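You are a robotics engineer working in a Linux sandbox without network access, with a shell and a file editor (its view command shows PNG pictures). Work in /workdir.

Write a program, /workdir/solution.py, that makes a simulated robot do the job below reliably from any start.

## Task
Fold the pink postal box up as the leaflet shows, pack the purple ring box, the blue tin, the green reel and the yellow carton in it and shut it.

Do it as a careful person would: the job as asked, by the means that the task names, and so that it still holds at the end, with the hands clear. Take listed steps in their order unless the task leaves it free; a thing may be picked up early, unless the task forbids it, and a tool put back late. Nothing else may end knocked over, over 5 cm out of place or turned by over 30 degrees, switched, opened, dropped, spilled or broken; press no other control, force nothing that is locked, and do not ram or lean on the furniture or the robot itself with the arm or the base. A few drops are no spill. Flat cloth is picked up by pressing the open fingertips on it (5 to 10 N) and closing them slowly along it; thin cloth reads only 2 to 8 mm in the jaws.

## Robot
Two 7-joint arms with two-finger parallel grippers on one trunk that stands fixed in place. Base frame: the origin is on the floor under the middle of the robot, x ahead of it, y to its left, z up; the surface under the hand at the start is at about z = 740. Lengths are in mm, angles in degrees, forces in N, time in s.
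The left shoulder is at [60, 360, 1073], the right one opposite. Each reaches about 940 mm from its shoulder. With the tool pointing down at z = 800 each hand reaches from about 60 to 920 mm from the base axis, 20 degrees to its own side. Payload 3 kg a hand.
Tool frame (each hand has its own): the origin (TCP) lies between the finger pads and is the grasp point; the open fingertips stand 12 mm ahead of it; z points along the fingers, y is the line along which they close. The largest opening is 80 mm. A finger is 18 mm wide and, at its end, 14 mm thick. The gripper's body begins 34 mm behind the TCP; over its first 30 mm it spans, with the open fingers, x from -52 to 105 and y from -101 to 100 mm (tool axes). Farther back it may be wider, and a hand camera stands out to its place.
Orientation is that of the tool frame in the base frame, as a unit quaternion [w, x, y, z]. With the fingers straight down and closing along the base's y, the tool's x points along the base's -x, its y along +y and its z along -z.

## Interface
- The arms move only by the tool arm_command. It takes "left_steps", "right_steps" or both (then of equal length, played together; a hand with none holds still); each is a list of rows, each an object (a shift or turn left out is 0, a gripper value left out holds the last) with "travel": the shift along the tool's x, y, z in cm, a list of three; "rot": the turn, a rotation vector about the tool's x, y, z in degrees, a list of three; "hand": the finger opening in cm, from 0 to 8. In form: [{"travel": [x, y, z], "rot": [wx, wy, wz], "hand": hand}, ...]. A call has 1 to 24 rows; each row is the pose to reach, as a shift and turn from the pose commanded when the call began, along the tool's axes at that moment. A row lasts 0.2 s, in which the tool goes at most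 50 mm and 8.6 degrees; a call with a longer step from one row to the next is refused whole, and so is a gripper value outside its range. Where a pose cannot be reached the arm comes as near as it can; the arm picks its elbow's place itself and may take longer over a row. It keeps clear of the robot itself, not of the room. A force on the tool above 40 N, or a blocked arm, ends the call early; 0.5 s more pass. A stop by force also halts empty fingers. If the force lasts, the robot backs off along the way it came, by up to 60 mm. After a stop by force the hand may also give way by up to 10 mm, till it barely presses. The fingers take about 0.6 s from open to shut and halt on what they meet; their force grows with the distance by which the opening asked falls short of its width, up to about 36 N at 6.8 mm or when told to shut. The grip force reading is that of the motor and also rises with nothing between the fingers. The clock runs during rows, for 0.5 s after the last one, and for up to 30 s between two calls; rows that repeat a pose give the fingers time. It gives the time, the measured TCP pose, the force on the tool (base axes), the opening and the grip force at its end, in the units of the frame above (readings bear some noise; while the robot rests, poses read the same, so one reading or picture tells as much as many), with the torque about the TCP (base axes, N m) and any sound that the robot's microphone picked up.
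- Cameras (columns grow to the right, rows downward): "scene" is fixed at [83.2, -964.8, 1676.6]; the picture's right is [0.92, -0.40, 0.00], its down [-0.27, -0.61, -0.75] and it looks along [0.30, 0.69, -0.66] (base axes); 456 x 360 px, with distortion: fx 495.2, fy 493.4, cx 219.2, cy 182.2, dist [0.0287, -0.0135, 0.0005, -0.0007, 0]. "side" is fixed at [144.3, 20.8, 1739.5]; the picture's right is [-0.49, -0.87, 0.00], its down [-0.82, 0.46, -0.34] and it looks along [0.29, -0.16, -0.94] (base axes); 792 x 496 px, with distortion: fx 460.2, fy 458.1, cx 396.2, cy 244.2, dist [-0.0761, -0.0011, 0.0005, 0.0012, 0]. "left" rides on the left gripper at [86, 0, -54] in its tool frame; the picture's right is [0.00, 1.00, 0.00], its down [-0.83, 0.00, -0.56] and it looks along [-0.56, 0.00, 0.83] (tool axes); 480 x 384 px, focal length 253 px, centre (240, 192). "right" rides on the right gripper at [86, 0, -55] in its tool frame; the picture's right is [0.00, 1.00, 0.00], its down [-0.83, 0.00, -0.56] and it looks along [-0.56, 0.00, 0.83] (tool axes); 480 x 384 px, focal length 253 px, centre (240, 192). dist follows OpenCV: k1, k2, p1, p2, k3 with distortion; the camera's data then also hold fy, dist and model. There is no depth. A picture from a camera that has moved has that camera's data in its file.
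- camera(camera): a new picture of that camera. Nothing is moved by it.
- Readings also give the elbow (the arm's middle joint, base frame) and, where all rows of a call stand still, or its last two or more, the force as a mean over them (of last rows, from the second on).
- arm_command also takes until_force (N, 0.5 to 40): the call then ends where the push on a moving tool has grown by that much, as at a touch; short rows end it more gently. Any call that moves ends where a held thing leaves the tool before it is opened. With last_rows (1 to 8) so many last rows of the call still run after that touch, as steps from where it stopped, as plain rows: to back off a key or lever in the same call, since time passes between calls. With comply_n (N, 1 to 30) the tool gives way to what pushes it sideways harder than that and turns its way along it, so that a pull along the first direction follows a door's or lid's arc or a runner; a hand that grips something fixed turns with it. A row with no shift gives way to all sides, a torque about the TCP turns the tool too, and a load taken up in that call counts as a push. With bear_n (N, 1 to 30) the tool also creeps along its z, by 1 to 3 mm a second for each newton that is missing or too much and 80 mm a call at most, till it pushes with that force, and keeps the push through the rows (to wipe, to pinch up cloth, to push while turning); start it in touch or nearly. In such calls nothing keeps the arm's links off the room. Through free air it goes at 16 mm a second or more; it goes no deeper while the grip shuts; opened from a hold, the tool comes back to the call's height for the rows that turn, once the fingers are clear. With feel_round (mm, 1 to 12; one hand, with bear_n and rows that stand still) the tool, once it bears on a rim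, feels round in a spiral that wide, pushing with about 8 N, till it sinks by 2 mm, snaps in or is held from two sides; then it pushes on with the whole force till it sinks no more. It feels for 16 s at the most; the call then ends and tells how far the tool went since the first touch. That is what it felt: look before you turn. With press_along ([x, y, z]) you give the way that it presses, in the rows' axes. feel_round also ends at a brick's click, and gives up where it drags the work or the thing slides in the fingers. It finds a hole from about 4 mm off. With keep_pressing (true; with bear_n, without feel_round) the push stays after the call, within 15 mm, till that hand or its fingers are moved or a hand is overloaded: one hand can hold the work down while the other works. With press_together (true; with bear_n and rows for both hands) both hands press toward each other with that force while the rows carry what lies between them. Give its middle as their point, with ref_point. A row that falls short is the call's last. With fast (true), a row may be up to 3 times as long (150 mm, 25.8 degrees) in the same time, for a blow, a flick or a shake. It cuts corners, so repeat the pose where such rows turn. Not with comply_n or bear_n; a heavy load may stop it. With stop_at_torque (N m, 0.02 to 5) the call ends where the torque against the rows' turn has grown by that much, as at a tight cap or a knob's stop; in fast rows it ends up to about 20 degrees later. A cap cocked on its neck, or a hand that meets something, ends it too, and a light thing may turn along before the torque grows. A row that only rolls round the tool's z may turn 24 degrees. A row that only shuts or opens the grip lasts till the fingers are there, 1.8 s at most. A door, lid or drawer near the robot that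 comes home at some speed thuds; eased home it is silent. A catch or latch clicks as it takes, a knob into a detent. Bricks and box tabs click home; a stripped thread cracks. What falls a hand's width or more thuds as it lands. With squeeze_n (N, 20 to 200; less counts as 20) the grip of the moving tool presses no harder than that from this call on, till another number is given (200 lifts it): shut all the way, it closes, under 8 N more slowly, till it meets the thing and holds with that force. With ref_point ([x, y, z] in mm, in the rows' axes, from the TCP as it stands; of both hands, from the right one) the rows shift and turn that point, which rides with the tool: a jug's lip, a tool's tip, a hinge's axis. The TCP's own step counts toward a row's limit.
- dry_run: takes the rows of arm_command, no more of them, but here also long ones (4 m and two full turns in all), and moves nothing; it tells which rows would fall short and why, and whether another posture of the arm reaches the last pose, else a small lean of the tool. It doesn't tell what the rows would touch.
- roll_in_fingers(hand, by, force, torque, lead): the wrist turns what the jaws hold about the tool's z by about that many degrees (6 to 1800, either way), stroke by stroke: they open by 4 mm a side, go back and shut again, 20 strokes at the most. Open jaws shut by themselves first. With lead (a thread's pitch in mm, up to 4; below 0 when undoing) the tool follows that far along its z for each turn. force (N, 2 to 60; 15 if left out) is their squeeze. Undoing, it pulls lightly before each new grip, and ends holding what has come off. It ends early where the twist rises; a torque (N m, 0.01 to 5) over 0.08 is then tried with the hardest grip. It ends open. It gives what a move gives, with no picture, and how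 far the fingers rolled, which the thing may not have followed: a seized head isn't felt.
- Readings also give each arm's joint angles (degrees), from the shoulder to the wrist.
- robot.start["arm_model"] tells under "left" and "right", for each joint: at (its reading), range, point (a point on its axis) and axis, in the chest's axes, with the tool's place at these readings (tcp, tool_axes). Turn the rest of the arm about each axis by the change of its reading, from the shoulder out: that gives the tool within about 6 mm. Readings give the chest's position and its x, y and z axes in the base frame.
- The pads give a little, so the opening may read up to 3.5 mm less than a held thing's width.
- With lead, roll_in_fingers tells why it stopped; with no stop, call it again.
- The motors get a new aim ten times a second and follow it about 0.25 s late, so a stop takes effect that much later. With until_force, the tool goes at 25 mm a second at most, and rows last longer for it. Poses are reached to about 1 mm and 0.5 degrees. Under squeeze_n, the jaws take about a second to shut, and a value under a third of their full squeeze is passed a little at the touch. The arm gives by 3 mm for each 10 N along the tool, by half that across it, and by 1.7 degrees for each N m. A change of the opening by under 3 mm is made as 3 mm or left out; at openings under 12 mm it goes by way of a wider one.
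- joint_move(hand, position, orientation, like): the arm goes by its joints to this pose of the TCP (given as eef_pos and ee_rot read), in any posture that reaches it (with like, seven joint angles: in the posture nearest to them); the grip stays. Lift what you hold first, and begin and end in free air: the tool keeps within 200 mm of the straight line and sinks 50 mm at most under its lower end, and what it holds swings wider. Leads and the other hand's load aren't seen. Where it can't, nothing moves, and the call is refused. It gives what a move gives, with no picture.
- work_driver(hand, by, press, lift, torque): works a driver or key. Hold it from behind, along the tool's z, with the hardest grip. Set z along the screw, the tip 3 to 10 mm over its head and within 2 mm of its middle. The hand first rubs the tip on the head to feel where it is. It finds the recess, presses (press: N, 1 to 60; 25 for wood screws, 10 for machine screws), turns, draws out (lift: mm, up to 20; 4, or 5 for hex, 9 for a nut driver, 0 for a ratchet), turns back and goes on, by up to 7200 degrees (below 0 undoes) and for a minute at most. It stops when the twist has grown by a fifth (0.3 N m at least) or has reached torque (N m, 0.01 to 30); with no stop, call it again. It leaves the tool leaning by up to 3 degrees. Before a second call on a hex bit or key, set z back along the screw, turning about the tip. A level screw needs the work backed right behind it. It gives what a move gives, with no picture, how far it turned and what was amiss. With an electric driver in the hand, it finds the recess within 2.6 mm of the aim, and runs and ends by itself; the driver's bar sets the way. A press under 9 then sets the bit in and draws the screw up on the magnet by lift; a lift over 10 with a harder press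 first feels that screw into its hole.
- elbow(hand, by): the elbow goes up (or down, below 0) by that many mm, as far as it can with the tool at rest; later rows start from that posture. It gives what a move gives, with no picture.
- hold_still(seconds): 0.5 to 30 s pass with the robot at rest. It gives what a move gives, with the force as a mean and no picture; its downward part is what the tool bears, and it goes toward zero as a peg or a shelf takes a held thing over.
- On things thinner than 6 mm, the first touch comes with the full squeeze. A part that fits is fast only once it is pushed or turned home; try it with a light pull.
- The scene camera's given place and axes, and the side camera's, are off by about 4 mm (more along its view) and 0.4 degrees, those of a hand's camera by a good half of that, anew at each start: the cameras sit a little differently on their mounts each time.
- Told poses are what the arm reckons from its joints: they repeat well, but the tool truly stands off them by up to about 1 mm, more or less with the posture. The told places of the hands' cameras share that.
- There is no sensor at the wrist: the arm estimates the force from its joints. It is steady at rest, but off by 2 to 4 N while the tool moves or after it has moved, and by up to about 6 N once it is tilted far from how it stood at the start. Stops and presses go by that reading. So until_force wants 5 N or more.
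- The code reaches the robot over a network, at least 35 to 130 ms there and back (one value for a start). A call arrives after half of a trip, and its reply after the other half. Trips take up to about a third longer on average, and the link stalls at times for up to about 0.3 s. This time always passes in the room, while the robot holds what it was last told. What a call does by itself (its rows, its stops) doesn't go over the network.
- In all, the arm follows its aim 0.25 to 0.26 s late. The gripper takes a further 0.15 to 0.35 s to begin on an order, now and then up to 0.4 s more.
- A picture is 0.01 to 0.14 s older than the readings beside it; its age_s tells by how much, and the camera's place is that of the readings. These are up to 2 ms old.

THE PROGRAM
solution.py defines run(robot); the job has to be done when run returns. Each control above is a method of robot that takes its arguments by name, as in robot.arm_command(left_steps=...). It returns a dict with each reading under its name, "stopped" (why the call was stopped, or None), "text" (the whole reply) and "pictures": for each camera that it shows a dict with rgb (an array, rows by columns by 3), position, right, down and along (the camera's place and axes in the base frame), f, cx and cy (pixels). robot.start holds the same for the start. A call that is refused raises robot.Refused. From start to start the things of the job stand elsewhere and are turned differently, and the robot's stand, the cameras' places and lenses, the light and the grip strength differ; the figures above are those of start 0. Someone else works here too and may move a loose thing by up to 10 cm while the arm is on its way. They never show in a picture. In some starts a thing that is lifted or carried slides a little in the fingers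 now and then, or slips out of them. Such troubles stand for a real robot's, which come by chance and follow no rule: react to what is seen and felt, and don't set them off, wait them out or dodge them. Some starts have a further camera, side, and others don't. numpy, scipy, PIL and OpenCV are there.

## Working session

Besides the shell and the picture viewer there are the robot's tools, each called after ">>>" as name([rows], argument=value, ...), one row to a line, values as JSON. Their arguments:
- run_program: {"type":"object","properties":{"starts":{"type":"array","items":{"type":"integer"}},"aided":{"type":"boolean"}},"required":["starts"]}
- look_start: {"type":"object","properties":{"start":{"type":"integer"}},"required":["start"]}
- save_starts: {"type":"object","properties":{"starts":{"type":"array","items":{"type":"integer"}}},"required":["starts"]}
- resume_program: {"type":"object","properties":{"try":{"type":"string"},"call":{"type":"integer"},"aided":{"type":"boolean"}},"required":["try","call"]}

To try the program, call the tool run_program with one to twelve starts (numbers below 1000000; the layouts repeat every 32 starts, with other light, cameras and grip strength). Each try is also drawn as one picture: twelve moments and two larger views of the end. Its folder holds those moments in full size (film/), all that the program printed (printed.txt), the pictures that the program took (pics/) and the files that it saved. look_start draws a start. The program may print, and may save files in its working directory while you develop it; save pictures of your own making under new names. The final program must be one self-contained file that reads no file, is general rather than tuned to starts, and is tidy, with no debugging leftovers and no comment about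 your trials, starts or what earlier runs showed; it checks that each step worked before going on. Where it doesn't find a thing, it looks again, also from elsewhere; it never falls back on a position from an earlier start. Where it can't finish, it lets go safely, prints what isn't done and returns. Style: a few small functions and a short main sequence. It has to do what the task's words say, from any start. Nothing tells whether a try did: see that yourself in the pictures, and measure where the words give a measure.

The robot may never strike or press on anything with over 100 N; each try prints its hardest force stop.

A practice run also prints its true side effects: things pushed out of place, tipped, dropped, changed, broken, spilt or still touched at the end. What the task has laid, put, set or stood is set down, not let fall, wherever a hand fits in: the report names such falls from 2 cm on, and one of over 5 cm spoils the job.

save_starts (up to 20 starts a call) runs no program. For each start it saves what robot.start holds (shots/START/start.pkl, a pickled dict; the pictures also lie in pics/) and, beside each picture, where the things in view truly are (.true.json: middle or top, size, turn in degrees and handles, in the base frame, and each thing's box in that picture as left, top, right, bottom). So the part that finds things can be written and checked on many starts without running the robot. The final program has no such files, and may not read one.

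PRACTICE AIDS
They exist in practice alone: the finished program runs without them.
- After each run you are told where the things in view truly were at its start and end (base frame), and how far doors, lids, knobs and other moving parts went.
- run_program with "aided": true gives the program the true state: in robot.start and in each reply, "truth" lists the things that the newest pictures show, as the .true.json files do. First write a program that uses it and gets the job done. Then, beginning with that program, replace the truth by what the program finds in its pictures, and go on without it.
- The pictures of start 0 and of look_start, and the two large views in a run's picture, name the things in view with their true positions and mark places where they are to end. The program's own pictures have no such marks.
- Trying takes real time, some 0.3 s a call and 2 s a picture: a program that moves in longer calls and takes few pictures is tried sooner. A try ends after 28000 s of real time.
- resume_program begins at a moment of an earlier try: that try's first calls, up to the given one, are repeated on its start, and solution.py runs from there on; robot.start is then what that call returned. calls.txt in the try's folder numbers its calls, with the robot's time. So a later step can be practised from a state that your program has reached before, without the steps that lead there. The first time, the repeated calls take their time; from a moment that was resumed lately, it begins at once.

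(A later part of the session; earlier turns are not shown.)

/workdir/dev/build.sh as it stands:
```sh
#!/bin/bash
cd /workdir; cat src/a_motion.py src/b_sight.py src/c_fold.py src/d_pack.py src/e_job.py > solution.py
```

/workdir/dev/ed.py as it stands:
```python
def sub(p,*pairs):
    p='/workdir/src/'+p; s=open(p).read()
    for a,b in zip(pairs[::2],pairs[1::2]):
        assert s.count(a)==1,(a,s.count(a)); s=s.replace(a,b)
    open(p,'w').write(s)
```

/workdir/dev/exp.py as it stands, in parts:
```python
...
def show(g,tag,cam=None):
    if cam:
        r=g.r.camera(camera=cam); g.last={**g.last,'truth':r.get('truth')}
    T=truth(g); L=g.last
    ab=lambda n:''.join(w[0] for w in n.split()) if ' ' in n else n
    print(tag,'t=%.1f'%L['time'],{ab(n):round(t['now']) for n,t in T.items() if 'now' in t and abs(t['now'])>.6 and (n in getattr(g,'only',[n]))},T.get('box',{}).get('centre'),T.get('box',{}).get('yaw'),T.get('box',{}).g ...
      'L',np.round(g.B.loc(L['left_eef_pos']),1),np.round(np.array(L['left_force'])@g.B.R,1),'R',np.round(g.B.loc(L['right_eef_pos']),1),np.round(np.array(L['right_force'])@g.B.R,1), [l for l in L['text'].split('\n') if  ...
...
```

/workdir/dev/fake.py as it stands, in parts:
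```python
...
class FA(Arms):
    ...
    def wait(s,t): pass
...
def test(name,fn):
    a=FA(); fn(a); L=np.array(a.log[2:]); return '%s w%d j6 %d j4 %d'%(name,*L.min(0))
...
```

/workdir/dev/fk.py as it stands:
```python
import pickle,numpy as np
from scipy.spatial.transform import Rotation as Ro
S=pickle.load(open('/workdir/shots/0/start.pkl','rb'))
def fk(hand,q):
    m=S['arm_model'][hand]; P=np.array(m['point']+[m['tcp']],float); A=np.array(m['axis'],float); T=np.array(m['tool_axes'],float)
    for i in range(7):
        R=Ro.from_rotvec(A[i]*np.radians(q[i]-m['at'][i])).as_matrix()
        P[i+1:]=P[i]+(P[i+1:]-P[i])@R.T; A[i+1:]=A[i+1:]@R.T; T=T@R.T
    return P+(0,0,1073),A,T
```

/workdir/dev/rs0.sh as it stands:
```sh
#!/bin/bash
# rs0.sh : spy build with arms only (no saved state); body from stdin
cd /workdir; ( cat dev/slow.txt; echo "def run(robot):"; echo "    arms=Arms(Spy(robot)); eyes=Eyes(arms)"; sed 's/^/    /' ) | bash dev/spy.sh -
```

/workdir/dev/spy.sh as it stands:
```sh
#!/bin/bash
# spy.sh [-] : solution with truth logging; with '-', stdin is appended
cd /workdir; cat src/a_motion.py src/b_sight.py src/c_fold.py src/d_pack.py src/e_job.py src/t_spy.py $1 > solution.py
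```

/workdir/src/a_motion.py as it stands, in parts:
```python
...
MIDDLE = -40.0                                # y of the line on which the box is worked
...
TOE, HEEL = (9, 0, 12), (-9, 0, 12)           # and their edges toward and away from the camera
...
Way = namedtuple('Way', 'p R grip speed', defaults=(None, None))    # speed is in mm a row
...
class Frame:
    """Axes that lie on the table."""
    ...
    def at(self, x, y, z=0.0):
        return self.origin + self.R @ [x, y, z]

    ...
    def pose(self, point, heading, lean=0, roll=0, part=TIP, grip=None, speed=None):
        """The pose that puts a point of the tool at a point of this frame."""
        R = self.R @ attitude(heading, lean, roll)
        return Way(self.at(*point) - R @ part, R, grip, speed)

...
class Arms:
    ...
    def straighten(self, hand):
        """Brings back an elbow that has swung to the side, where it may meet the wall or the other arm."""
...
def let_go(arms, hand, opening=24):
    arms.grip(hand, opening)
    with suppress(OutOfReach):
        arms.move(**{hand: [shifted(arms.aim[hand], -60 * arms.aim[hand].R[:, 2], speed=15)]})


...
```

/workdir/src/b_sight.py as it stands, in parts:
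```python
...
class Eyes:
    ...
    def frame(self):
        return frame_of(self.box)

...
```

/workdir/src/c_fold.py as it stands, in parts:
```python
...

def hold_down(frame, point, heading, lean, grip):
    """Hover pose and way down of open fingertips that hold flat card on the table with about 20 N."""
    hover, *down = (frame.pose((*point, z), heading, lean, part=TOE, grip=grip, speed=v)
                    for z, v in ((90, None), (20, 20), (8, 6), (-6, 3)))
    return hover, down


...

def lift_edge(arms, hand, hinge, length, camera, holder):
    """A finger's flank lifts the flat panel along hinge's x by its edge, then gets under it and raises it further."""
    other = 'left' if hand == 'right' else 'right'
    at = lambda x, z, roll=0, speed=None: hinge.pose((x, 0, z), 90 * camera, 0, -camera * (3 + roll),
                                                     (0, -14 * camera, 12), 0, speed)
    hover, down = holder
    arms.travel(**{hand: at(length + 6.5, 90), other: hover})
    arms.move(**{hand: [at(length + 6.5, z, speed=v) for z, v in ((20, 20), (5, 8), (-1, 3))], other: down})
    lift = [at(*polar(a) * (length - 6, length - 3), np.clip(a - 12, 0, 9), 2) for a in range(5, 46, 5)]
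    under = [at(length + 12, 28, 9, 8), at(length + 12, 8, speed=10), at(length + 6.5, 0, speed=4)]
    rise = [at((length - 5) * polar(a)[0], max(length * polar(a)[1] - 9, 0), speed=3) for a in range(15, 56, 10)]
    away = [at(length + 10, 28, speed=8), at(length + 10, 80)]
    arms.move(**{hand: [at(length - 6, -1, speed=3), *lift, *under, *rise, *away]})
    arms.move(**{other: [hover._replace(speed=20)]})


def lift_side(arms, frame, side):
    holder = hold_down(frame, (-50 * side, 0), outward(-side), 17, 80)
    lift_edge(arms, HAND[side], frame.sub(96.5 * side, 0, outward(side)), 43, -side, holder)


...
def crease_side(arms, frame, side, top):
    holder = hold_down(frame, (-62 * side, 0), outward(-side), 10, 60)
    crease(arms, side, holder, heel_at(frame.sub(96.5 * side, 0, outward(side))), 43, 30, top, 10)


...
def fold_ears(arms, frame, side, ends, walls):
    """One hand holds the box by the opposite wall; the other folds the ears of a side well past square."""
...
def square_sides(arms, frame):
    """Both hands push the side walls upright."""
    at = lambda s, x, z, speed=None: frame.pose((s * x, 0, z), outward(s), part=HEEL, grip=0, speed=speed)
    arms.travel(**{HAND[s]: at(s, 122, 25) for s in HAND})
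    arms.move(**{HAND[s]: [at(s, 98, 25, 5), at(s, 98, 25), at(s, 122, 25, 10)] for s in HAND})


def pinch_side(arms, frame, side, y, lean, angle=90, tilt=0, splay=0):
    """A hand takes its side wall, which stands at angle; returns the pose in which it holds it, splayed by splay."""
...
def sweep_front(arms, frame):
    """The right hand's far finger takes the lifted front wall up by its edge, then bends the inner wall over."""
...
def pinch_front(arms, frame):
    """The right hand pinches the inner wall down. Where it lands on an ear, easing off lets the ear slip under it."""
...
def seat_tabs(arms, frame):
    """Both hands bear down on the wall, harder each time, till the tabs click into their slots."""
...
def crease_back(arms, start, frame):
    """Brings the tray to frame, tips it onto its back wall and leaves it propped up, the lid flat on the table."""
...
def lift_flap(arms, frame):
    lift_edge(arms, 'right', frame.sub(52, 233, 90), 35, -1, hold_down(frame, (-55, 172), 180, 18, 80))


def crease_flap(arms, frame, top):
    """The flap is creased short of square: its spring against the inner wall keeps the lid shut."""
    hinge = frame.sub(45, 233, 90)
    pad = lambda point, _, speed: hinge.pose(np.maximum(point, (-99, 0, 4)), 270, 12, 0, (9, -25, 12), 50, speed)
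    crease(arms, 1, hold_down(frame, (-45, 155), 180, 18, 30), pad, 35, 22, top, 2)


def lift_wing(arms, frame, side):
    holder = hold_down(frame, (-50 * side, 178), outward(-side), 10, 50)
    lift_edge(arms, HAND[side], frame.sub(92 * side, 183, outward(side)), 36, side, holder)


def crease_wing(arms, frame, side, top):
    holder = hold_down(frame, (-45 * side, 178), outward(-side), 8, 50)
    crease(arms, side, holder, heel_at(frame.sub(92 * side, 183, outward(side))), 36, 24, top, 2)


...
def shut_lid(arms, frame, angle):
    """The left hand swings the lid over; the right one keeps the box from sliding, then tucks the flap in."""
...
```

>>> resume_program(try="114_start1006", call=227, aided=true)

```text
start 1006: the program ran to its end; ended at 628 s after 26 calls; force stops 0; side effects: none; picture: runs/117_start1006/film.png
truly, at the start (base frame, mm): pink postal box middle [600.0, -33.0, 741.0], turned -85.0 degrees; purple ring box middle [639.0, 249.0, 755.0], turned -45.0 degrees; pink postal box inside top [602.0, -32.0, 743.0], turned -85.0 degrees; blue tin middle [808.0, 219.0, 751.0], turned 43.0 degrees; green reel middle [537.0, -234.0, 750.0], turned 54.0 degrees; yellow carton middle [706.0, -257.0, 751.0], turned 175.0 degrees; pink postal box right front ear middle [521.0, -158.0, 741.0], turned to -0.0 degrees (shut 90.0, open 0.0); pink postal box right side middle [611.0, -150.0, 741.0], turned to 0.0 degrees (shut 90.0, open 0.0); pink postal box left back ear middle [676.0, 93.0, 741.0], turned to 0.0 degrees (shut 90.0, open 0.0); pink postal box left side middle [589.0, 85.0, 741.0], turned to 0.0 degrees (shut 90.0, open 0.0); pink postal box left lid wing middle [763.0, 91.0, 741.0], turned to 0.0 degrees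 (shut 90.0, open 0.0); pink postal box wall top middle [487.0, -43.0, 741.0], turned to -0.0 degrees (shut 90.0, open 0.0); pink postal box front wall middle [512.0, -41.0, 741.0], turned to -0.0 degrees (shut 90.0, open 0.0); pink postal box inner wall middle [463.0, -45.0, 741.0], turned to 0.0 degrees (shut 90.0, open 0.0); pink postal box left front ear middle [499.0, 77.0, 741.0], turned to -0.0 degrees (shut 90.0, open 0.0); pink postal box right back ear middle [698.0, -142.0, 741.0], turned to 0.0 degrees (shut 90.0, open 0.0)
truly, at the end (base frame, mm): pink postal box middle [520.0, -40.0, 782.0], turned -90.0 degrees; purple ring box middle [571.0, 345.0, 755.0], turned 0.0 degrees; pink postal box inside top [522.0, -40.0, 783.0], turned -90.0 degrees; green reel middle [522.0, -426.0, 750.0], turned 40.0 degrees; yellow carton middle [671.0, -426.0, 751.0], turned -90.0 degrees; pink postal box lid middle [677.0, -39.0, 742.0], turned to -0.0 degrees (shut 90.0, open 0.0); pink postal box left lid wing middle [679.0, 69.0, 742.0], turned to 1.1 degrees (shut 90.0, open 0.0); pink postal box lid flap middle [756.0, -39.0, 742.0], turned to 0.4 degrees (shut 90.0, open 0.0); pink postal box left back ear middle [583.0, 32.0, 760.0], turned to 87.6 degrees (shut 90.0, open 0.0); pink postal box back wall middle [594.0, -40.0, 742.0], turned to 37.9 degrees (shut 90.0, open 0.0); pink postal box left side middle [533.0, 56.0, 800.0], turned to 90.0 degrees (shut 90.0, open 0.0); pink postal box right lid wing middle [681.0, -147.0, 742.0], turned to 0.1 degrees (shut 90.0, open 0.0); pink postal box right back ear middle [584.0, -112.0, 760.0], turned to 88.2 degrees (shut 90.0, open 0.0); pink postal box wall top middle [496.0, -41.0, 855.0], turned to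 90.2 degrees (shut 90.0, open 0.0); leaflet middle [978.0, -14.0, 873.0], turned -87.0 degrees; pink postal box inner wall middle [486.0, -41.0, 836.0], turned to 88.9 degrees (shut 90.0, open 0.0)
truly, parts that move: pink postal box right front ear turns from 90 (shut) to 0 (open) degrees: -0 at the start, -0 to -0 on the way, -0 at the end; pink postal box right side turns from 90 (shut) to 0 (open) degrees: 0 at the start, 0 to 89.2 on the way, 89.2 at the end; pink postal box left back ear turns from 90 (shut) to 0 (open) degrees: 0 at the start, 0 to 87.6 on the way, 87.6 at the end; pink postal box left side turns from 90 (shut) to 0 (open) degrees: 0 at the start, 0 to 90 on the way, 90 at the end; pink postal box left lid wing turns from 90 (shut) to 0 (open) degrees: 0 at the start, 0 to 1.1 on the way, 1.1 at the end; pink postal box wall top turns from 90 (shut) to 0 (open) degrees: -0 at the start, -0 to 90.2 on the way, 90.2 at the end; pink postal box front wall turns from 90 (shut) to 0 (open) degrees: -0 at the start, -0 to 89.3 on the way, 89.3 at the end; pink postal box inner wall turns from 90 (shut) to 0 (open) degrees: 0 at the start, 0 to 88.9 on the way, 88.9 at the end
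-1 | L -50.1 171.8 16.9 F -2 -8 21 | [505.5, -39.9, -89.8, 38.0, 0.4]
z-2 R 51.9 287.5 103.4 F 0 1 0 | L -50.0 171.9 16.9 F -2 -9 23 | [505.7, -39.9, -89.5, 38.0, 0.4]
z-3 R 52.4 287.4 103.4 F 0 0 -1 | L -50.0 171.9 16.9 F -3 -10 26 | [505.7, -39.9, -89.5, 38.0, 0.4]
z-4 R 52.1 287.3 103.3 F 2 2 0 | L -50.0 172.0 16.8 F -3 -11 27 | [505.7, -39.9, -89.5, 38.0, 0.4]
z-5 R 52.0 287.6 103.0 F 2 0 -1 | L -50.0 172.1 16.8 F -4 -12 29 | [505.9, -39.9, -89.5, 38.0, 0.4]
z-6 R 52.3 288.2 103.6 F -1 1 2 | L -49.9 172.1 16.8 F -4 -13 31 | [505.9, -40.3, -89.5, 38.0, 0.4]
ght_mean force: [-0.98, -0.74, 0.65]
right_wrist_torque: [-0.08, -0.19, 0.01]
right_opening: 0.0
right_gripper_force: 0.0
right_joint angles: [18.6, 58.4, 2.8, 62.1, -3.8, 56.8, -68.4]
right_elbow: [355.0, -256.9, 1169.0]
left joints allow a turn about the tool's z of: [170.0, -130.0]
chest position: [-0.7, -0.1, 1073.1]
chest axes: [[1.0, 0.0, 0.0007], [0.0, 1.0, -0.0001], [-0.0007, 0.0001, 1.0]]
bear24 R 52.6 288.0 102.9 F 1 -1 1 | L -50.1 171.9 17.1 F -6 -9 23 | [505.7, -40.3, -89.5, 38.0, 0.4]
after R 52.1 287.7 102.7 F 0 -1 2 | L -50.1 172.0 17.1 F -6 -9 23 | [505.9, -40.3, -89.5, 38.0, 0.4]

right_mean force: [-0.92, -0.17, 1.5]
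right_wrist_torque: [0.1, -0.14, 0.12]
right_opening: 0.0
right_gripper_force: 0.2
right_joint angles: [18.6, 58.4, 2.9, 62.2, -3.9, 56.7, -68.3]
right_elbow: [355.0, -256.9, 1169.0]
left joints allow a turn about the tool's z of: [170.0, -140.0]
chest position: [-0.8, -0.1, 1073.1]
chest axes: [[1.0, 0.0, 0.0008], [0.0, 1.0, -0.0001], [-0.0008, 0.0001, 1.0]]
bear28 R 52.1 287.7 102.9 F 0 -1 2 | L -50.0 172.0 17.0 F -7 -11 27 | [505.9, -40.3, -89.5, 38.0, 0.4]
after R 51.7 288.0 102.3 F -1 1 0 | L -50.0 172.0 17.0 F -7 -10 26 | [505.9, -40.3, -89.5, 38.0, 0.4]
]
right_mean force: [0.75, 1.04, -0.4]
right_wrist_torque: [-0.09, 0.22, 0.14]
right_opening: 0.0
right_gripper_force: 0.1
right_joint angles: [18.5, 58.5, 3.0, 62.1, -4.1, 56.8, -68.3]
right_elbow: [355.0, -256.9, 1168.0]
left joints allow a turn about the tool's z of: [170.0, -140.0]
chest position: [-0.9, 0.0, 1073.1]
chest axes: [[1.0, 0.0, 0.0009], [0.0, 1.0, -0.0002], [-0.0009, 0.0002, 1.0]]
bear30 R 51.6 288.0 102.5 F -1 1 0 | L -49.9 172.1 17.0 F -9 -12 29 | [506.1, -40.3, -89.8, 38.0, 0.4]
after R 51.7 287.9 102.7 F -1 0 0 | L -49.9 172.2 17.0 F -7 -11 28 | [506.1, -40.3, -89.8, 38.0, 0.4]
up R 51.8 288.5 102.0 F -1 1 -1 | L -48.5 171.6 97.2 F -1 0 0 | [505.7, -40.5, -89.4, 38.0, 0.4]
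[-50.1 172.  104.2]
```

```bash
cd /workdir; cat dev/stage.py; head -8 runs/117_start1006/printed.txt | cut -c1-200; ls dev
```

```text
import sys; sys.path.insert(0,'dev')
from fk import *
for d in sys.argv[1:]:
    J=pickle.load(open(d+'/joints.pkl','rb')); L=pickle.load(open(d+'/looks.pkl','rb')); a=0; out=[]
    for tag,n,_ in L:
        j=[x for x in J if a<x[0]<=n]; a=n
        if not j or tag.startswith(('hover','put','surv')): continue
        w=min(np.linalg.norm(fk('left',x[3])[0][4]-fk('right',x[6])[0][4]) for x in j)
        out.append('%s L%d R%d w%d j3 %d/%d'%(tag,max(x[4][1] for x in j),min(x[7][1] for x in j),w,max(abs(x[3][2]) for x in j),max(abs(x[6][2]) for x in j)))
    print(d); print('\n'.join(' | '.join('%-36s'%o for o in out[i:i+4]) for i in range(0,len(out),4)))
start R 52.0 287.9 103.6 F 2 0 0 | L -49.9 172.6 105.1 F 1 -1 0 | [505.5, -39.9, -89.8, 38.0, 0.4]
down R 52.1 287.4 103.4 F 1 0 0 | L -50.1 171.7 16.9 F -1 -7 19 | [505.5, -39.9, -89.8, 38.0, 0.4]
z0 R 52.5 287.5 103.2 F 1 0 1 | L -50.1 171.8 16.9 F -1 -7 19 | [505.5, -39.9, -89.8, 38.0, 0.4]
z-1 R 51.9 287.2 103.2 F 1 1 -1 | L -50.1 171.8 16.9 F -2 -8 21 | [505.5, -39.9, -89.8, 38.0, 0.4]
z-2 R 51.9 287.5 103.4 F 0 1 0 | L -50.0 171.9 16.9 F -2 -9 23 | [505.7, -39.9, -89.5, 38.0, 0.4]
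z-3 R 52.4 287.4 103.4 F 0 0 -1 | L -50.0 171.9 16.9 F -3 -10 26 | [505.7, -39.9, -89.5, 38.0, 0.4]
z-4 R 52.1 287.3 103.3 F 2 2 0 | L -50.0 172.0 16.8 F -3 -11 27 | [505.7, -39.9, -89.5, 38.0, 0.4]
z-5 R 52.0 287.6 103.0 F 2 0 -1 | L -50.0 172.1 16.8 F -4 -12 29 | [505.9, -39.9, -89.5, 38.0, 0.4]
build.sh
cam.py
data.py
ed.py
exp.py
fake.py
fk.py
flap.txt
flap0.txt
front.txt
gather.txt
jl.py
last.sh
lib0.py
mk.sh
mk2.sh
mont.py
ortho.py
outline.py
pl.py
replay.py
res.sh
rs.sh
rs0.sh
shut.txt
slow.txt
spy.sh
stage.py
ti.py
tv.py
v.py
wall.py
whole.txt
```

```bash
cd /workdir && cat dev/fk.py; cat dev/fake.py | head -60; python3 - <<'E'
import sys; sys.path.insert(0,'dev')
from fk import *
np.set_printoptions(suppress=True,precision=1)
for h,j in (('left',[19,52,10,92,17,31,-80]),('right',[20,66,1,61,-2,49,-67]),('left',[19,52,10,91,17,31,-81]),('right',[6,61,23,63,-25,57,-58])):
    r=fk(h,j); print(h,[np.round(p) for p in r[0]], r[1:] )
E
```

```text
import pickle,numpy as np
from scipy.spatial.transform import Rotation as Ro
S=pickle.load(open('/workdir/shots/0/start.pkl','rb'))
def fk(hand,q):
    m=S['arm_model'][hand]; P=np.array(m['point']+[m['tcp']],float); A=np.array(m['axis'],float); T=np.array(m['tool_axes'],float)
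    for i in range(7):
        R=Ro.from_rotvec(A[i]*np.radians(q[i]-m['at'][i])).as_matrix()
        P[i+1:]=P[i]+(P[i+1:]-P[i])@R.T; A[i+1:]=A[i+1:]@R.T; T=T@R.T
    return P+(0,0,1073),A,T
import sys; sys.path.insert(0,'/workdir/dev')
from fk import *
from scipy.optimize import least_squares
exec(''.join(open('/workdir/src/%s.py'%n).read() for n in ('a_motion','c_fold','d_pack')))
def ik(hand,p,R,q0):
    def res(v):
        q=np.insert(v,2,0); P,A,T=fk(hand,q); return np.r_[P[-1]-p,200*Ro.from_matrix(T.T@R.T).as_rotvec()]
    r=least_squares(res,np.delete(q0,2),max_nfev=12); return np.insert(r.x,2,0),np.linalg.norm(r.fun)
class FA(Arms):
    def __init__(s):
        s.clicks=0; s.aim={HAND[k]:aside(k) for k in HAND}; s.q={h:np.array([10,10,0,130,0,50,0.]) for h in s.aim}; s.log=[]
        s.reply={h+'_joint angles':[0]*7 for h in s.aim}
    def measured(s,h): return s.aim[h]
    def opening(s,h): return 3
    def wait(s,t): pass
    def move(s,left=(),right=(),**o):
        lists={h:w for h,w in (('left',left),('right',right)) if len(w)}
        for i in range(max(len(left),len(right))):
            for h,w in lists.items():
                s.aim[h]=Way(*w[min(i,len(w)-1)][:2]); s.q[h],e=ik(h,*s.aim[h][:2],s.q[h])
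            W={h:fk(h,s.q[h])[0][4] for h in s.q}
            s.log.append((np.linalg.norm(W['left']-W['right']),min(s.q[h][5] for h in s.q),min(s.q[h][3] for h in s.q)))
def test(name,fn):
    a=FA(); fn(a); L=np.array(a.log[2:]); return '%s w%d j6 %d j4 %d'%(name,*L.min(0))
if __name__=='__main__':
  for edge in (300,450):
    f=Frame(edge+175,MIDDLE,-90); g=Frame(np.clip(500,edge+75,edge+120),MIDDLE,-90); h=Frame(max(edge+115,500),MIDDLE,0)
    print(edge,[test(*t) for t in [('liftL',lambda a:lift_side(a,f,-1)),('sideL',lambda a:crease_side(a,f,-1,134)),('earsL',lambda a:fold_ears(a,f,-1,(-1,1),{-1:78,1:78})),
      ('front',lambda a:(pinch_side(a,f,-1,25,15,78),roll_front(a,f),let_go(a,'left'),seat_tabs(a,f))),('liftflap',lambda a:lift_flap(a,g)),('flap',lambda a:crease_flap(a,g,128)),('liftwing',lambda a:lift_wing(a,g,-1)),('wing',lambda a:crease_wing(a,g,-1,172)),('shut',lambda a:shut_lid(a,h,36))]])
left [array([  60.,  360., 1073.]), array([  60.,  360., 1073.]), array([ 295.,  279., 1268.]), array([ 338.,  249., 1204.]), array([589.,  91., 946.]), array([589.,  91., 946.]), array([674.,  43., 847.]), array([672.,  13., 752.])] (array([[ 0. ,  0. , -1. ],
       [ 0.3,  0.9,  0. ],
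       [-0.7,  0.3, -0.6],
       [ 0.4,  0.9, -0.1],
       [-0.5,  0.4,  0.8],
       [ 0.2,  0.9, -0.3],
       [ 0. ,  0.3,  1. ]]), array([[ 0. ,  1. , -0.3],
       [ 1. , -0. , -0. ],
       [-0. , -0.3, -1. ]]))
right [array([  60., -360., 1073.]), array([  60., -360., 1073.]), array([ 331., -261., 1202.]), array([ 362., -248., 1126.]), array([ 695., -122.,  961.]), array([ 695., -122.,  961.]), array([784., -88., 860.]), array([791., -86., 761.])] (array([[ 0. ,  0. ,  1. ],
       [-0.3,  0.9,  0. ],
       [ 0.9,  0.3,  0.4],
       [-0.3,  0.9,  0. ],
       [ 0.7,  0.3, -0.6],
       [-0.4,  0.9, -0. ],
       [ 0.1,  0. , -1. ]]), array([[-0. , -1. , -0. ],
       [-1. ,  0. , -0.1],
       [ 0.1,  0. , -1. ]]))
left [array([  60.,  360., 1073.]), array([  60.,  360., 1073.]), array([ 295.,  279., 1268.]), array([ 338.,  249., 1204.]), array([594.,  90., 951.]), array([594.,  90., 951.]), array([680.,  42., 854.]), array([680.,  10., 759.])] (array([[ 0. ,  0. , -1. ],
       [ 0.3,  0.9,  0. ],
       [-0.7,  0.3, -0.6],
       [ 0.4,  0.9, -0.1],
       [-0.5,  0.4,  0.8],
       [ 0.2,  0.9, -0.3],
       [ 0. ,  0.3,  1. ]]), array([[ 0. ,  0.9, -0.3],
       [ 1. , -0. ,  0. ],
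       [-0. , -0.3, -1. ]]))
right [array([  60., -360., 1073.]), array([  60., -360., 1073.]), array([ 335., -331., 1226.]), array([ 368., -295., 1160.]), array([ 706., -140., 1035.]), array([ 706., -140., 1035.]), array([789., -95., 933.]), array([795., -94., 833.])] (array([[ 0. ,  0. ,  1. ],
       [-0.1,  1. ,  0. ],
       [ 0.9,  0.1,  0.5],
       [-0.3,  0.9,  0.3],
       [ 0.8,  0.4, -0.5],
       [-0.5,  0.9, -0. ],
       [ 0.1,  0. , -1. ]]), array([[-0. , -1. , -0. ],
       [-1. ,  0. , -0.1],
       [ 0.1,  0. , -1. ]]))
```

```bash
cd /workdir && python3 - <<'E'
s=open('dev/fake.py').read()
i=s.index("if __name__")
s=s[:i]+'''def benches(edge):
    return (Frame(np.clip(edge+175,486,630),MIDDLE,-90),Frame(np.interp(edge,(300,380,460),(420,500,516)),MIDDLE,-90),Frame(max(edge+115,500),MIDDLE,0))
if __name__=='__main__':
  for edge in (300,350,400,460,500):
    f,g,h=benches(edge)
    print(edge,*[test(*t) for t in [('liftL',lambda a:lift_side(a,f,-1)),('liftR',lambda a:lift_side(a,f,1)),('sideL',lambda a:crease_side(a,f,-1,134)),('sideR',lambda a:crease_side(a,f,1,134)),
      ('earsL',lambda a:fold_ears(a,f,-1,(-1,1),{-1:78,1:78})),('earsR',lambda a:fold_ears(a,f,1,(-1,1),{-1:78,1:78})),('square',lambda a:square_sides(a,f)),
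      ('front',lambda a:(pinch_side(a,f,-1,25,15,78),sweep_front(a,f),pinch_front(a,f))),('seat',lambda a:(pinch_side(a,f,-1,25,15,78),sweep_front(a,f),pinch_front(a,f),let_go(a,'left'),seat_tabs(a,f))),('back',lambda a:crease_back(a,f,g)),('liftflap',lambda a:lift_flap(a,g)),('flap',lambda a:crease_flap(a,g,128)),
      ('liftwingL',lambda a:lift_wing(a,g,-1)),('liftwingR',lambda a:lift_wing(a,g,1)),('wingL',lambda a:crease_wing(a,g,-1,172)),('wingR',lambda a:crease_wing(a,g,1,172)),('shut',lambda a:shut_lid(a,h,36))]],sep=' | ')
'''
s=s.replace("    def wait(s,t): pass\n","    def wait(s,t): pass\n    def straighten(s,h): pass\n")
s=s.replace("        for i in range(max(len(left),len(right))):\n            for h,w in lists.items():\n                s.aim[h]=Way(*w[min(i,len(w)-1)][:2])","        for i in range(max(len(left),len(right))):\n            for h,w in lists.items():\n                s.aim[h]=Way(*w[min(i,len(w)-1)][:2])")
open('dev/fake.py','w').write(s)
E
time python3 dev/fake.py
```

```text
300 | liftL w231 j6 15 j4 130 | liftR w249 j6 13 j4 124 | sideL w223 j6 12 j4 129 | sideR w236 j6 11 j4 126 | earsL w244 j6 -2 j4 108 | earsR w226 j6 -3 j4 116 | square w303 j6 15 j4 132 | front w247 j6 0 j4 113 | seat w227 j6 0 j4 113 | back w266 j6 9 j4 71 | liftflap w218 j6 22 j4 88 | flap w193 j6 21 j4 98 | liftwingL w231 j6 22 j4 107 | liftwingR w241 j6 24 j4 105 | wingL w216 j6 23 j4 108 | wingR w215 j6 23 j4 104 | shut w243 j6 24 j4 114
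350 | liftL w236 j6 17 j4 123 | liftR w251 j6 16 j4 119 | sideL w227 j6 15 j4 123 | sideR w237 j6 15 j4 120 | earsL w248 j6 1 j4 99 | earsR w248 j6 0 j4 107 | square w297 j6 18 j4 125 | front w246 j6 3 j4 105 | seat w228 j6 3 j4 105 | back w283 j6 9 j4 60 | liftflap w220 j6 27 j4 72 | flap w201 j6 26 j4 84 | liftwingL w230 j6 28 j4 96 | liftwingR w237 j6 30 j4 94 | wingL w214 j6 28 j4 96 | wingR w217 j6 28 j4 93 | shut w243 j6 24 j4 114
400 | liftL w240 j6 21 j4 114 | liftR w253 j6 21 j4 110 | sideL w229 j6 19 j4 113 | sideR w236 j6 20 j4 111 | earsL w251 j6 4 j4 86 | earsR w257 j6 2 j4 95 | square w291 j6 23 j4 116 | front w244 j6 7 j4 93 | seat w228 j6 7 j4 93 | back w294 j6 10 j4 50 | liftflap w220 j6 32 j4 56 | flap w206 j6 30 j4 73 | liftwingL w228 j6 32 j4 87 | liftwingR w235 j6 34 j4 85 | wingL w213 j6 33 j4 87 | wingR w216 j6 32 j4 84 | shut w247 j6 25 j4 111
460 | liftL w244 j6 26 j4 102 | liftR w254 j6 27 j4 100 | sideL w230 j6 25 j4 102 | sideR w235 j6 26 j4 100 | earsL w253 j6 9 j4 68 | earsR w257 j6 6 j4 79 | square w285 j6 29 j4 104 | front w242 j6 8 j4 77 | seat w228 j6 8 j4 77 | back w295 j6 10 j4 38 | liftflap w219 j6 33 j4 48 | flap w208 j6 31 j4 68 | liftwingL w227 j6 33 j4 83 | liftwingR w234 j6 36 j4 82 | wingL w213 j6 34 j4 84 | wingR w215 j6 34 j4 80 | shut w261 j6 30 j4 98
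500 | liftL w244 j6 26 j4 102 | liftR w254 j6 27 j4 100 | sideL w230 j6 25 j4 102 | sideR w235 j6 26 j4 100 | earsL w253 j6 9 j4 68 | earsR w257 j6 6 j4 79 | square w285 j6 29 j4 104 | front w242 j6 8 j4 77 | seat w228 j6 8 j4 77 | back w295 j6 10 j4 38 | liftflap w219 j6 33 j4 48 | flap w208 j6 31 j4 68 | liftwingL w227 j6 33 j4 83 | liftwingR w234 j6 36 j4 82 | wingL w213 j6 34 j4 84 | wingR w215 j6 34 j4 80 | shut w271 j6 34 j4 88
real	0m22.797s
user	0m22.683s
sys	0m0.160s
```

```bash
cd /workdir && cp -r src dev/src_114 && python3 - <<'E'
import sys; sys.path.insert(0,'dev')
from ed import sub
sub('c_fold.py',
'''def hold_down(frame, point, heading, lean, grip):
    """Hover pose and way down of open fingertips that hold flat card on the table with about 20 N."""
    hover, *down = (frame.pose((*point, z), heading, lean, part=TOE, grip=grip, speed=v)
                    for z, v in ((90, None), (20, 20), (8, 6), (-6, 3)))''',
'''def hold_down(frame, point, heading, lean, grip, force=20):
    """Hover pose and way down of open fingertips that hold flat card on the table with about this force."""
    hover, *down = (frame.pose((*point, z), heading, lean, part=TOE, grip=grip, speed=v)
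                    for z, v in ((90, None), (20, 20), (8, 6), (4 - force / 2, 3)))''',
'''def lift_edge(arms, hand, hinge, length, camera, holder):''','''def lift_edge(arms, hand, hinge, length, camera, holder, lean=0):''',
'''hinge.pose((x, 0, z), 90 * camera, 0, -camera * (3 + roll),''','''hinge.pose((x, 0, z + lean / 8), 90 * camera, lean, -camera * (3 + roll),''',
'''frame.sub(52, 233, 90), 35, -1, hold_down(frame, (-55, 172), 180, 18, 80))''','''frame.sub(45, 233, 90), 35, -1, hold_down(frame, (-55, 172), 180, 18, 80, 26), 12)''')
E
python3 dev/fake.py | cut -d'|' -f11,12
( cat dev/flap0.txt; cat <<'E'
mv=arms.move
def move(left=(),right=(),**o):
    lists = {h: w for h, w in (('left', left), ('right', right)) if len(w)}
    rows=arms.rows([{h: w[min(i, len(w) - 1)] for h, w in lists.items()} for i in range(max(len(left), len(right)))])
    for i in range(0,len(rows),6):
        try: mv(**{h:[r[h] for r in rows[i:i+6]] for h in lists},**o)
        finally: show('%d/%d j3 %d %d'%(min(i+6,len(rows)),len(rows),arms.reply['left_joint angles'][2],arms.reply['right_joint angles'][2]))
arms.move=move
lift_flap(arms,frame)
E
) | bash dev/rs0.sh
```

```text
 back w266 j6 9 j4 71 | liftflap w210 j6 15 j4 91 
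 back w283 j6 9 j4 60 | liftflap w219 j6 21 j4 76 
 back w294 j6 10 j4 50 | liftflap w224 j6 26 j4 62 
 back w295 j6 10 j4 38 | liftflap w226 j6 28 j4 55 
 back w295 j6 10 j4 38 | liftflap w226 j6 28 j4 55 
```

>>> resume_program(try="114_start1006", call=227, aided=true)

```text
start 1006: the program ran to its end; ended at 597 s after 44 calls; force stops 0; side effects: none; picture: runs/118_start1006/film.png
truly, at the start (base frame, mm): pink postal box middle [600.0, -33.0, 741.0], turned -85.0 degrees; purple ring box middle [639.0, 249.0, 755.0], turned -45.0 degrees; pink postal box inside top [602.0, -32.0, 743.0], turned -85.0 degrees; blue tin middle [808.0, 219.0, 751.0], turned 43.0 degrees; green reel middle [537.0, -234.0, 750.0], turned 54.0 degrees; yellow carton middle [706.0, -257.0, 751.0], turned 175.0 degrees; pink postal box right front ear middle [521.0, -158.0, 741.0], turned to -0.0 degrees (shut 90.0, open 0.0); pink postal box right side middle [611.0, -150.0, 741.0], turned to 0.0 degrees (shut 90.0, open 0.0); pink postal box left back ear middle [676.0, 93.0, 741.0], turned to 0.0 degrees (shut 90.0, open 0.0); pink postal box left side middle [589.0, 85.0, 741.0], turned to 0.0 degrees (shut 90.0, open 0.0); pink postal box left lid wing middle [763.0, 91.0, 741.0], turned to 0.0 degrees (shut 90.0, open 0.0); pink postal box wall top middle [487.0, -43.0, 741.0], turned to -0.0 degrees (shut 90.0, open 0.0); pink postal box front wall middle [512.0, -41.0, 741.0], turned to -0.0 degrees (shut 90.0, open 0.0); pink postal box inner wall middle [463.0, -45.0, 741.0], turned to 0.0 degrees (shut 90.0, open 0.0); pink postal box left front ear middle [499.0, 77.0, 741.0], turned to -0.0 degrees (shut 90.0, open 0.0); pink postal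 box right back ear middle [698.0, -142.0, 741.0], turned to 0.0 degrees (shut 90.0, open 0.0)
truly, at the end (base frame, mm): pink postal box middle [519.0, -39.0, 782.0], turned -90.0 degrees; purple ring box middle [571.0, 345.0, 755.0], turned 0.0 degrees; pink postal box inside top [522.0, -39.0, 783.0], turned -90.0 degrees; blue tin middle [669.0, 286.0, 751.0], turned 46.0 degrees; green reel middle [522.0, -426.0, 750.0], turned 40.0 degrees; yellow carton middle [671.0, -426.0, 751.0], turned -90.0 degrees; pink postal box lid flap middle [754.0, -40.0, 749.0], turned to 24.0 degrees (shut 90.0, open 0.0); pink postal box lid middle [676.0, -40.0, 742.0], turned to -0.0 degrees (shut 90.0, open 0.0); pink postal box left lid wing middle [680.0, 68.0, 742.0], turned to 1.1 degrees (shut 90.0, open 0.0); pink postal box left back ear middle [583.0, 33.0, 760.0], turned to 87.6 degrees (shut 90.0, open 0.0); pink postal box back wall middle [593.0, -39.0, 742.0], turned to 37.9 degrees (shut 90.0, open 0.0); pink postal box left side middle [533.0, 58.0, 800.0], turned to 90.0 degrees (shut 90.0, open 0.0); pink postal box right lid wing middle [679.0, -148.0, 742.0], turned to 0.1 degrees (shut 90.0, open 0.0); pink postal box right back ear middle [583.0, -112.0, 760.0], turned to 88.2 degrees (shut 90.0, open 0.0); leaflet middle [978.0, -14.0, 873.0], turned -87.0 degrees; pink postal box wall top middle [496.0, -39.0, 855.0], turned to 90.2 degrees (shut 90.0, open 0.0)
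truly, parts that move: pink postal box right front ear turns from 90 (shut) to 0 (open) degrees: -0 at the start, -0 to -0 on the way, -0 at the end; pink postal box right side turns from 90 (shut) to 0 (open) degrees: 0 at the start, 0 to 89.2 on the way, 89.2 at the end; pink postal box left back ear turns from 90 (shut) to 0 (open) degrees: 0 at the start, 0 to 87.6 on the way, 87.6 at the end; pink postal box left side turns from 90 (shut) to 0 (open) degrees: 0 at the start, 0 to 90 on the way, 90 at the end; pink postal box left lid wing turns from 90 (shut) to 0 (open) degrees: 0 at the start, 0 to 1.1 on the way, 1.1 at the end; pink postal box wall top turns from 90 (shut) to 0 (open) degrees: -0 at the start, -0 to 90.2 on the way, 90.2 at the end; pink postal box front wall turns from 90 (shut) to 0 (open) degrees: -0 at the start, -0 to 89.3 on the way, 89.3 at the end; pink postal box inner wall turns from 90 (shut) to 0 (open) degrees: 0 at the start, 0 to 88.9 on the way, 88.9 at the end
start R 52.0 287.9 103.6 F 2 0 0 | L -49.9 172.6 105.1 F 1 -1 0 | [505.5, -39.9, -89.8, 38.0, 0.4]
6/11 j3 2 5 R 51.9 287.9 196.3 F 0 2 0 | L -50.4 172.4 196.6 F 1 0 -1 | [505.5, -39.9, -89.8, 38.0, 0.4]
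11/11 j3 2 8 R 48.0 287.9 102.8 F 0 2 1 | L -50.5 171.9 103.8 F 0 -1 0 | [505.5, -39.9, -89.8, 38.0, 0.4]
6/12 j3 4 8 R 47.4 288.4 18.7 F 0 0 0 | L -50.4 171.1 21.4 F 2 -1 0 | [505.5, -39.9, -89.8, 38.0, 0.4]
12/12 j3 4 8 R 47.3 287.5 15.0 F 1 -2 4 | L -50.0 171.7 17.2 F -4 -12 22 | [506.3, -40.3, -89.8, 38.0, 0.4]
6/54 j3 4 8 R 49.2 278.8 16.1 F 0 11 -1 | L -49.5 171.4 17.0 F -3 -13 25 | [505.3, -38.7, -90.2, 38.0, 2.0]
12/54 j3 4 11 R 50.0 275.2 23.7 F 2 10 -2 | L -49.3 171.3 17.0 F -3 -13 24 | [505.1, -38.5, -90.6, 38.0, 13.6]
18/54 j3 4 17 R 50.1 272.3 31.8 F 3 9 -2 | L -49.3 171.3 17.0 F -2 -13 24 | [504.7, -38.5, -90.6, 38.0, 25.7]
24/54 j3 4 17 R 50.0 267.7 39.3 F 4 7 0 | L -49.3 171.3 17.0 F -3 -13 24 | [504.7, -38.5, -90.6, 38.0, 40.3]
30/54 j3 4 19 R 48.5 292.6 28.2 F -1 1 0 | L -49.3 171.4 17.0 F -2 -11 23 | [505.1, -38.5, -90.6, 38.0, 15.8]
36/54 j3 4 20 R 48.5 284.1 14.8 F 0 4 3 | L -49.2 171.5 17.0 F -2 -12 24 | [505.3, -38.5, -90.4, 38.0, 15.8]
42/54 j3 4 20 R 48.2 275.5 19.9 F -2 8 -2 | L -49.2 171.5 17.0 F -2 -12 24 | [505.3, -38.5, -90.4, 38.0, 24.4]
48/54 j3 4 20 R 47.9 265.6 33.3 F -1 7 0 | L -49.2 171.6 17.0 F -2 -12 24 | [505.3, -38.5, -90.4, 38.0, 53.9]
54/54 j3 4 21 R 48.3 291.0 93.6 F 1 1 -1 | L -49.2 171.6 17.0 F -3 -12 25 | [505.3, -38.5, -90.4, 38.0, 24.0]
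5/5 j3 2 21 R 48.3 291.9 92.4 F 2 1 1 | L -50.6 171.0 102.6 F -1 1 -2 | [505.3, -38.7, -90.2, 38.0, 24.0]
```

```bash
cd /workdir && cat runs/118_start1006/printed.txt | cut -c1-160
```

```text
start R 52.0 287.9 103.6 F 2 0 0 | L -49.9 172.6 105.1 F 1 -1 0 | [505.5, -39.9, -89.8, 38.0, 0.4]
6/11 j3 2 5 R 51.9 287.9 196.3 F 0 2 0 | L -50.4 172.4 196.6 F 1 0 -1 | [505.5, -39.9, -89.8, 38.0, 0.4]
11/11 j3 2 8 R 48.0 287.9 102.8 F 0 2 1 | L -50.5 171.9 103.8 F 0 -1 0 | [505.5, -39.9, -89.8, 38.0, 0.4]
6/12 j3 4 8 R 47.4 288.4 18.7 F 0 0 0 | L -50.4 171.1 21.4 F 2 -1 0 | [505.5, -39.9, -89.8, 38.0, 0.4]
12/12 j3 4 8 R 47.3 287.5 15.0 F 1 -2 4 | L -50.0 171.7 17.2 F -4 -12 22 | [506.3, -40.3, -89.8, 38.0, 0.4]
6/54 j3 4 8 R 49.2 278.8 16.1 F 0 11 -1 | L -49.5 171.4 17.0 F -3 -13 25 | [505.3, -38.7, -90.2, 38.0, 2.0]
12/54 j3 4 11 R 50.0 275.2 23.7 F 2 10 -2 | L -49.3 171.3 17.0 F -3 -13 24 | [505.1, -38.5, -90.6, 38.0, 13.6]
18/54 j3 4 17 R 50.1 272.3 31.8 F 3 9 -2 | L -49.3 171.3 17.0 F -2 -13 24 | [504.7, -38.5, -90.6, 38.0, 25.7]
24/54 j3 4 17 R 50.0 267.7 39.3 F 4 7 0 | L -49.3 171.3 17.0 F -3 -13 24 | [504.7, -38.5, -90.6, 38.0, 40.3]
30/54 j3 4 19 R 48.5 292.6 28.2 F -1 1 0 | L -49.3 171.4 17.0 F -2 -11 23 | [505.1, -38.5, -90.6, 38.0, 15.8]
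36/54 j3 4 20 R 48.5 284.1 14.8 F 0 4 3 | L -49.2 171.5 17.0 F -2 -12 24 | [505.3, -38.5, -90.4, 38.0, 15.8]
42/54 j3 4 20 R 48.2 275.5 19.9 F -2 8 -2 | L -49.2 171.5 17.0 F -2 -12 24 | [505.3, -38.5, -90.4, 38.0, 24.4]
48/54 j3 4 20 R 47.9 265.6 33.3 F -1 7 0 | L -49.2 171.6 17.0 F -2 -12 24 | [505.3, -38.5, -90.4, 38.0, 53.9]
54/54 j3 4 21 R 48.3 291.0 93.6 F 1 1 -1 | L -49.2 171.6 17.0 F -3 -12 25 | [505.3, -38.5, -90.4, 38.0, 24.0]
5/5 j3 2 21 R 48.3 291.9 92.4 F 2 1 1 | L -50.6 171.0 102.6 F -1 1 -2 | [505.3, -38.7, -90.2, 38.0, 24.0]
```

```bash
cd /workdir && cat > solution.py <<'E'
def run(robot):
    print(robot.start['text'])
    for t in robot.start.get('truth') or []: print(t['name'], t.get('centre'), t.get('now'))
    robot.camera(camera='scene'); robot.camera(camera='left'); robot.camera(camera='right')
E
```

```text
(no output)
```

>>> resume_program(try="114_start1006", call=229, aided=true)

```text
start 1006: the program ran to its end; ended at 576 s after 3 calls; force stops 0; side effects: postal lid is still touched; picture: runs/119_start1006/film.png
truly, at the start (base frame, mm): pink postal box middle [600.0, -33.0, 741.0], turned -85.0 degrees; purple ring box middle [639.0, 249.0, 755.0], turned -45.0 degrees; pink postal box inside top [602.0, -32.0, 743.0], turned -85.0 degrees; blue tin middle [808.0, 219.0, 751.0], turned 43.0 degrees; green reel middle [537.0, -234.0, 750.0], turned 54.0 degrees; yellow carton middle [706.0, -257.0, 751.0], turned 175.0 degrees; pink postal box right front ear middle [521.0, -158.0, 741.0], turned to -0.0 degrees (shut 90.0, open 0.0); pink postal box right side middle [611.0, -150.0, 741.0], turned to 0.0 degrees (shut 90.0, open 0.0); pink postal box left back ear middle [676.0, 93.0, 741.0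], turned to 0.0 degrees (shut 90.0, open 0.0); pink postal box left side middle [589.0, 85.0, 741.0], turned to 0.0 degrees (shut 90.0, open 0.0); pink postal box left lid wing middle [763.0, 91.0, 741.0], turned to 0.0 degrees (shut 90.0, open 0.0); pink postal box wall top middle [487.0, -43.0, 741.0], turned to -0.0 degrees (shut 90.0, open 0.0); pink postal box front wall middle [512.0, -41.0, 741.0], turned to -0.0 degrees (shut 90.0, open 0.0); pink postal box inner wall middle [463.0, -45.0, 741.0], turned to 0.0 degrees (shut 90.0, open 0.0); pink postal box left front ear middle [499.0, 77.0, 741.0], turned to -0.0 degrees (shut 90.0, open 0.0); pink postal box right back ear middle [698.0, -142.0, 741.0], turned to 0.0 degrees (shut 90.0, open 0.0)
truly, at the end (base frame, mm): pink postal box middle [516.0, -36.0, 782.0], turned -91.0 degrees; pink postal box inside top [518.0, -36.0, 782.0], turned -91.0 degrees; green reel middle [522.0, -426.0, 750.0], turned 40.0 degrees; yellow carton middle [671.0, -426.0, 751.0], turned -90.0 degrees; pink postal box lid middle [674.0, -39.0, 741.0], turned to 0.0 degrees (shut 90.0, open 0.0); pink postal box left lid wing middle [679.0, 69.0, 742.0], turned to 1.1 degrees (shut 90.0, open 0.0); pink postal box lid flap middle [752.0, -41.0, 742.0], turned to 0.3 degrees (shut 90.0, open 0.0); pink postal box left back ear middle [582.0, 35.0, 760.0], turned to 87.6 degrees (shut 90.0, open 0.0); pink postal box back wall middle [591.0, -37.0, 741.0], turned to 37.6 degrees (shut 90.0, open 0.0); pink postal box right lid wing middle [674.0, -147.0, 742.0], turned to 0.1 degrees (shut 90.0, open 0.0); pink postal box right back ear middle [578.0, -110.0, 760.0], turned to 88.2 degrees (shut 90.0, open 0.0); pink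 postal box left side middle [532.0, 60.0, 799.0], turned to 90.0 degrees (shut 90.0, open 0.0); pink postal box right side middle [527.0, -133.0, 799.0], turned to 89.2 degrees (shut 90.0, open 0.0); leaflet middle [978.0, -14.0, 873.0], turned -87.0 degrees; pink postal box wall top middle [492.0, -35.0, 855.0], turned to 90.2 degrees (shut 90.0, open 0.0); pink postal box front wall middle [476.0, -35.0, 840.0], turned to 89.3 degrees (shut 90.0, open 0.0)
truly, parts that move: pink postal box right front ear turns from 90 (shut) to 0 (open) degrees: -0 at the start, -0 to -0 on the way, -0 at the end; pink postal box right side turns from 90 (shut) to 0 (open) degrees: 0 at the start, 0 to 89.2 on the way, 89.2 at the end; pink postal box left back ear turns from 90 (shut) to 0 (open) degrees: 0 at the start, 0 to 87.6 on the way, 87.6 at the end; pink postal box left side turns from 90 (shut) to 0 (open) degrees: 0 at the start, 0 to 90 on the way, 90 at the end; pink postal box left lid wing turns from 90 (shut) to 0 (open) degrees: 0 at the start, 0 to 1.1 on the way, 1.1 at the end; pink postal box wall top turns from 90 (shut) to 0 (open) degrees: -0 at the start, -0 to 90.2 on the way, 90.2 at the end; pink postal box front wall turns from 90 (shut) to 0 (open) degrees: -0 at the start, -0 to 89.3 on the way, 89.3 at the end; pink postal box inner wall turns from 90 (shut) to 0 (open) degrees: 0 at the start, 0 to 0 on the way, 0 at the end
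time: 575.5
left_eef_pos: [677.6, 10.6, 757.6]
left_ee_rot: [0.11, 0.701, 0.696, -0.111]
left_force: [-0.8, -0.7, 1.5]
left_wrist_torque: [0.37, 0.1, 0.01]
left_opening: 79.9
left_gripper_force: 0.1
left_joint angles: [21.6, 51.7, 7.1, 91.1, 20.7, 31.3, -82.0]
left_elbow: [333.8, 240.0, 1204.1]
right_eef_pos: [781.2, -92.1, 763.0]
right_ee_rot: [-0.056, 0.707, -0.702, 0.058]
right_force: [0.9, 0.1, 0.2]
right_wrist_torque: [-0.03, 0.14, 0.02]
right_opening: 0.0
right_gripper_force: 0.1
right_joint angles: [7.6, 62.5, 18.4, 71.7, -29.1, 41.6, -54.3]
right_elbow: [370.1, -292.1, 1149.2]
right joints allow a turn about the tool's z of: [0.0, -160.0]
chest position: [0.1, -0.1, 1073.0]
chest axes: [[1.0, 0.0, 0.0], [0.0, 1.0, 0.0], [0.0, 0.0, 1.0]]
stops so far: 1
stopped in row 15 (left hand): the arm was blocked (hand on something outside); the commanded pose is now the measured one
pink postal box [516.0, -36.0, 782.0] None
purple ring box [571.0, 345.0, 755.0] None
pink postal box inside None None
blue tin [669.0, 286.0, 751.0] None
green reel [522.0, -426.0, 750.0] None
yellow carton [671.0, -426.0, 751.0] None
pink postal box lid [674.0, -39.0, 741.0] 0.0
pink postal box left lid wing [679.0, 69.0, 742.0] 1.1
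pink postal box lid flap [752.0, -41.0, 742.0] 0.3
pink postal box left back ear [582.0, 35.0, 760.0] 87.6
pink postal box back wall [591.0, -37.0, 741.0] 37.6
pink postal box right lid wing [674.0, -147.0, 742.0] 0.1
pink postal box right back ear [578.0, -110.0, 760.0] 88.2
pink postal box left side [532.0, 60.0, 799.0] 90.0
pink postal box right side [527.0, -133.0, 799.0] 89.2
leaflet [978.0, -14.0, 873.0] None
```

```bash
cd /workdir && python3 - <<'E'
import sys; sys.path.insert(0,'dev')
from ed import sub
sub('c_fold.py',
'''def lift_edge(arms, hand, hinge, length, camera, holder, lean=0):''','''def lift_edge(arms, hand, hinge, length, camera, holder):''',
'''hinge.pose((x, 0, z + lean / 8), 90 * camera, lean, -camera * (3 + roll),''','''hinge.pose((x, 0, z), 90 * camera, 0, -camera * (3 + roll),''',
'''frame.sub(45, 233, 90), 35, -1, hold_down(frame, (-55, 172), 180, 18, 80, 26), 12)''','''frame.sub(52, 233, 90), 35, -1, hold_down(frame, (-55, 172), 180, 18, 80, 26))''',
'''    arms.move(**{hand: [at(length + 6.5, z, speed=v) for z, v in ((20, 20), (5, 8), (-1, 3))], other: down})
''','''    arms.move(**{hand: [at(length - 20, 25, 12, 20)] * 4, other: down[:1]})    # the elbows make room before the touch
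    arms.move(**{hand: [at(length + 6.5, z, speed=v) for z, v in ((20, 10), (5, 8), (-1, 3))], other: down})
''')
E
( cat dev/flap0.txt; cat <<'E'
mv=arms.move
def move(**o):
    try: mv(**o)
    finally: show('j3 %d %d'%(arms.reply['left_joint angles'][2],arms.reply['right_joint angles'][2]))
arms.move=move; arms.travel=lambda **k:None
lift_flap(arms,frame)
E
) | bash dev/rs0.sh
```

```text
(no output)
```

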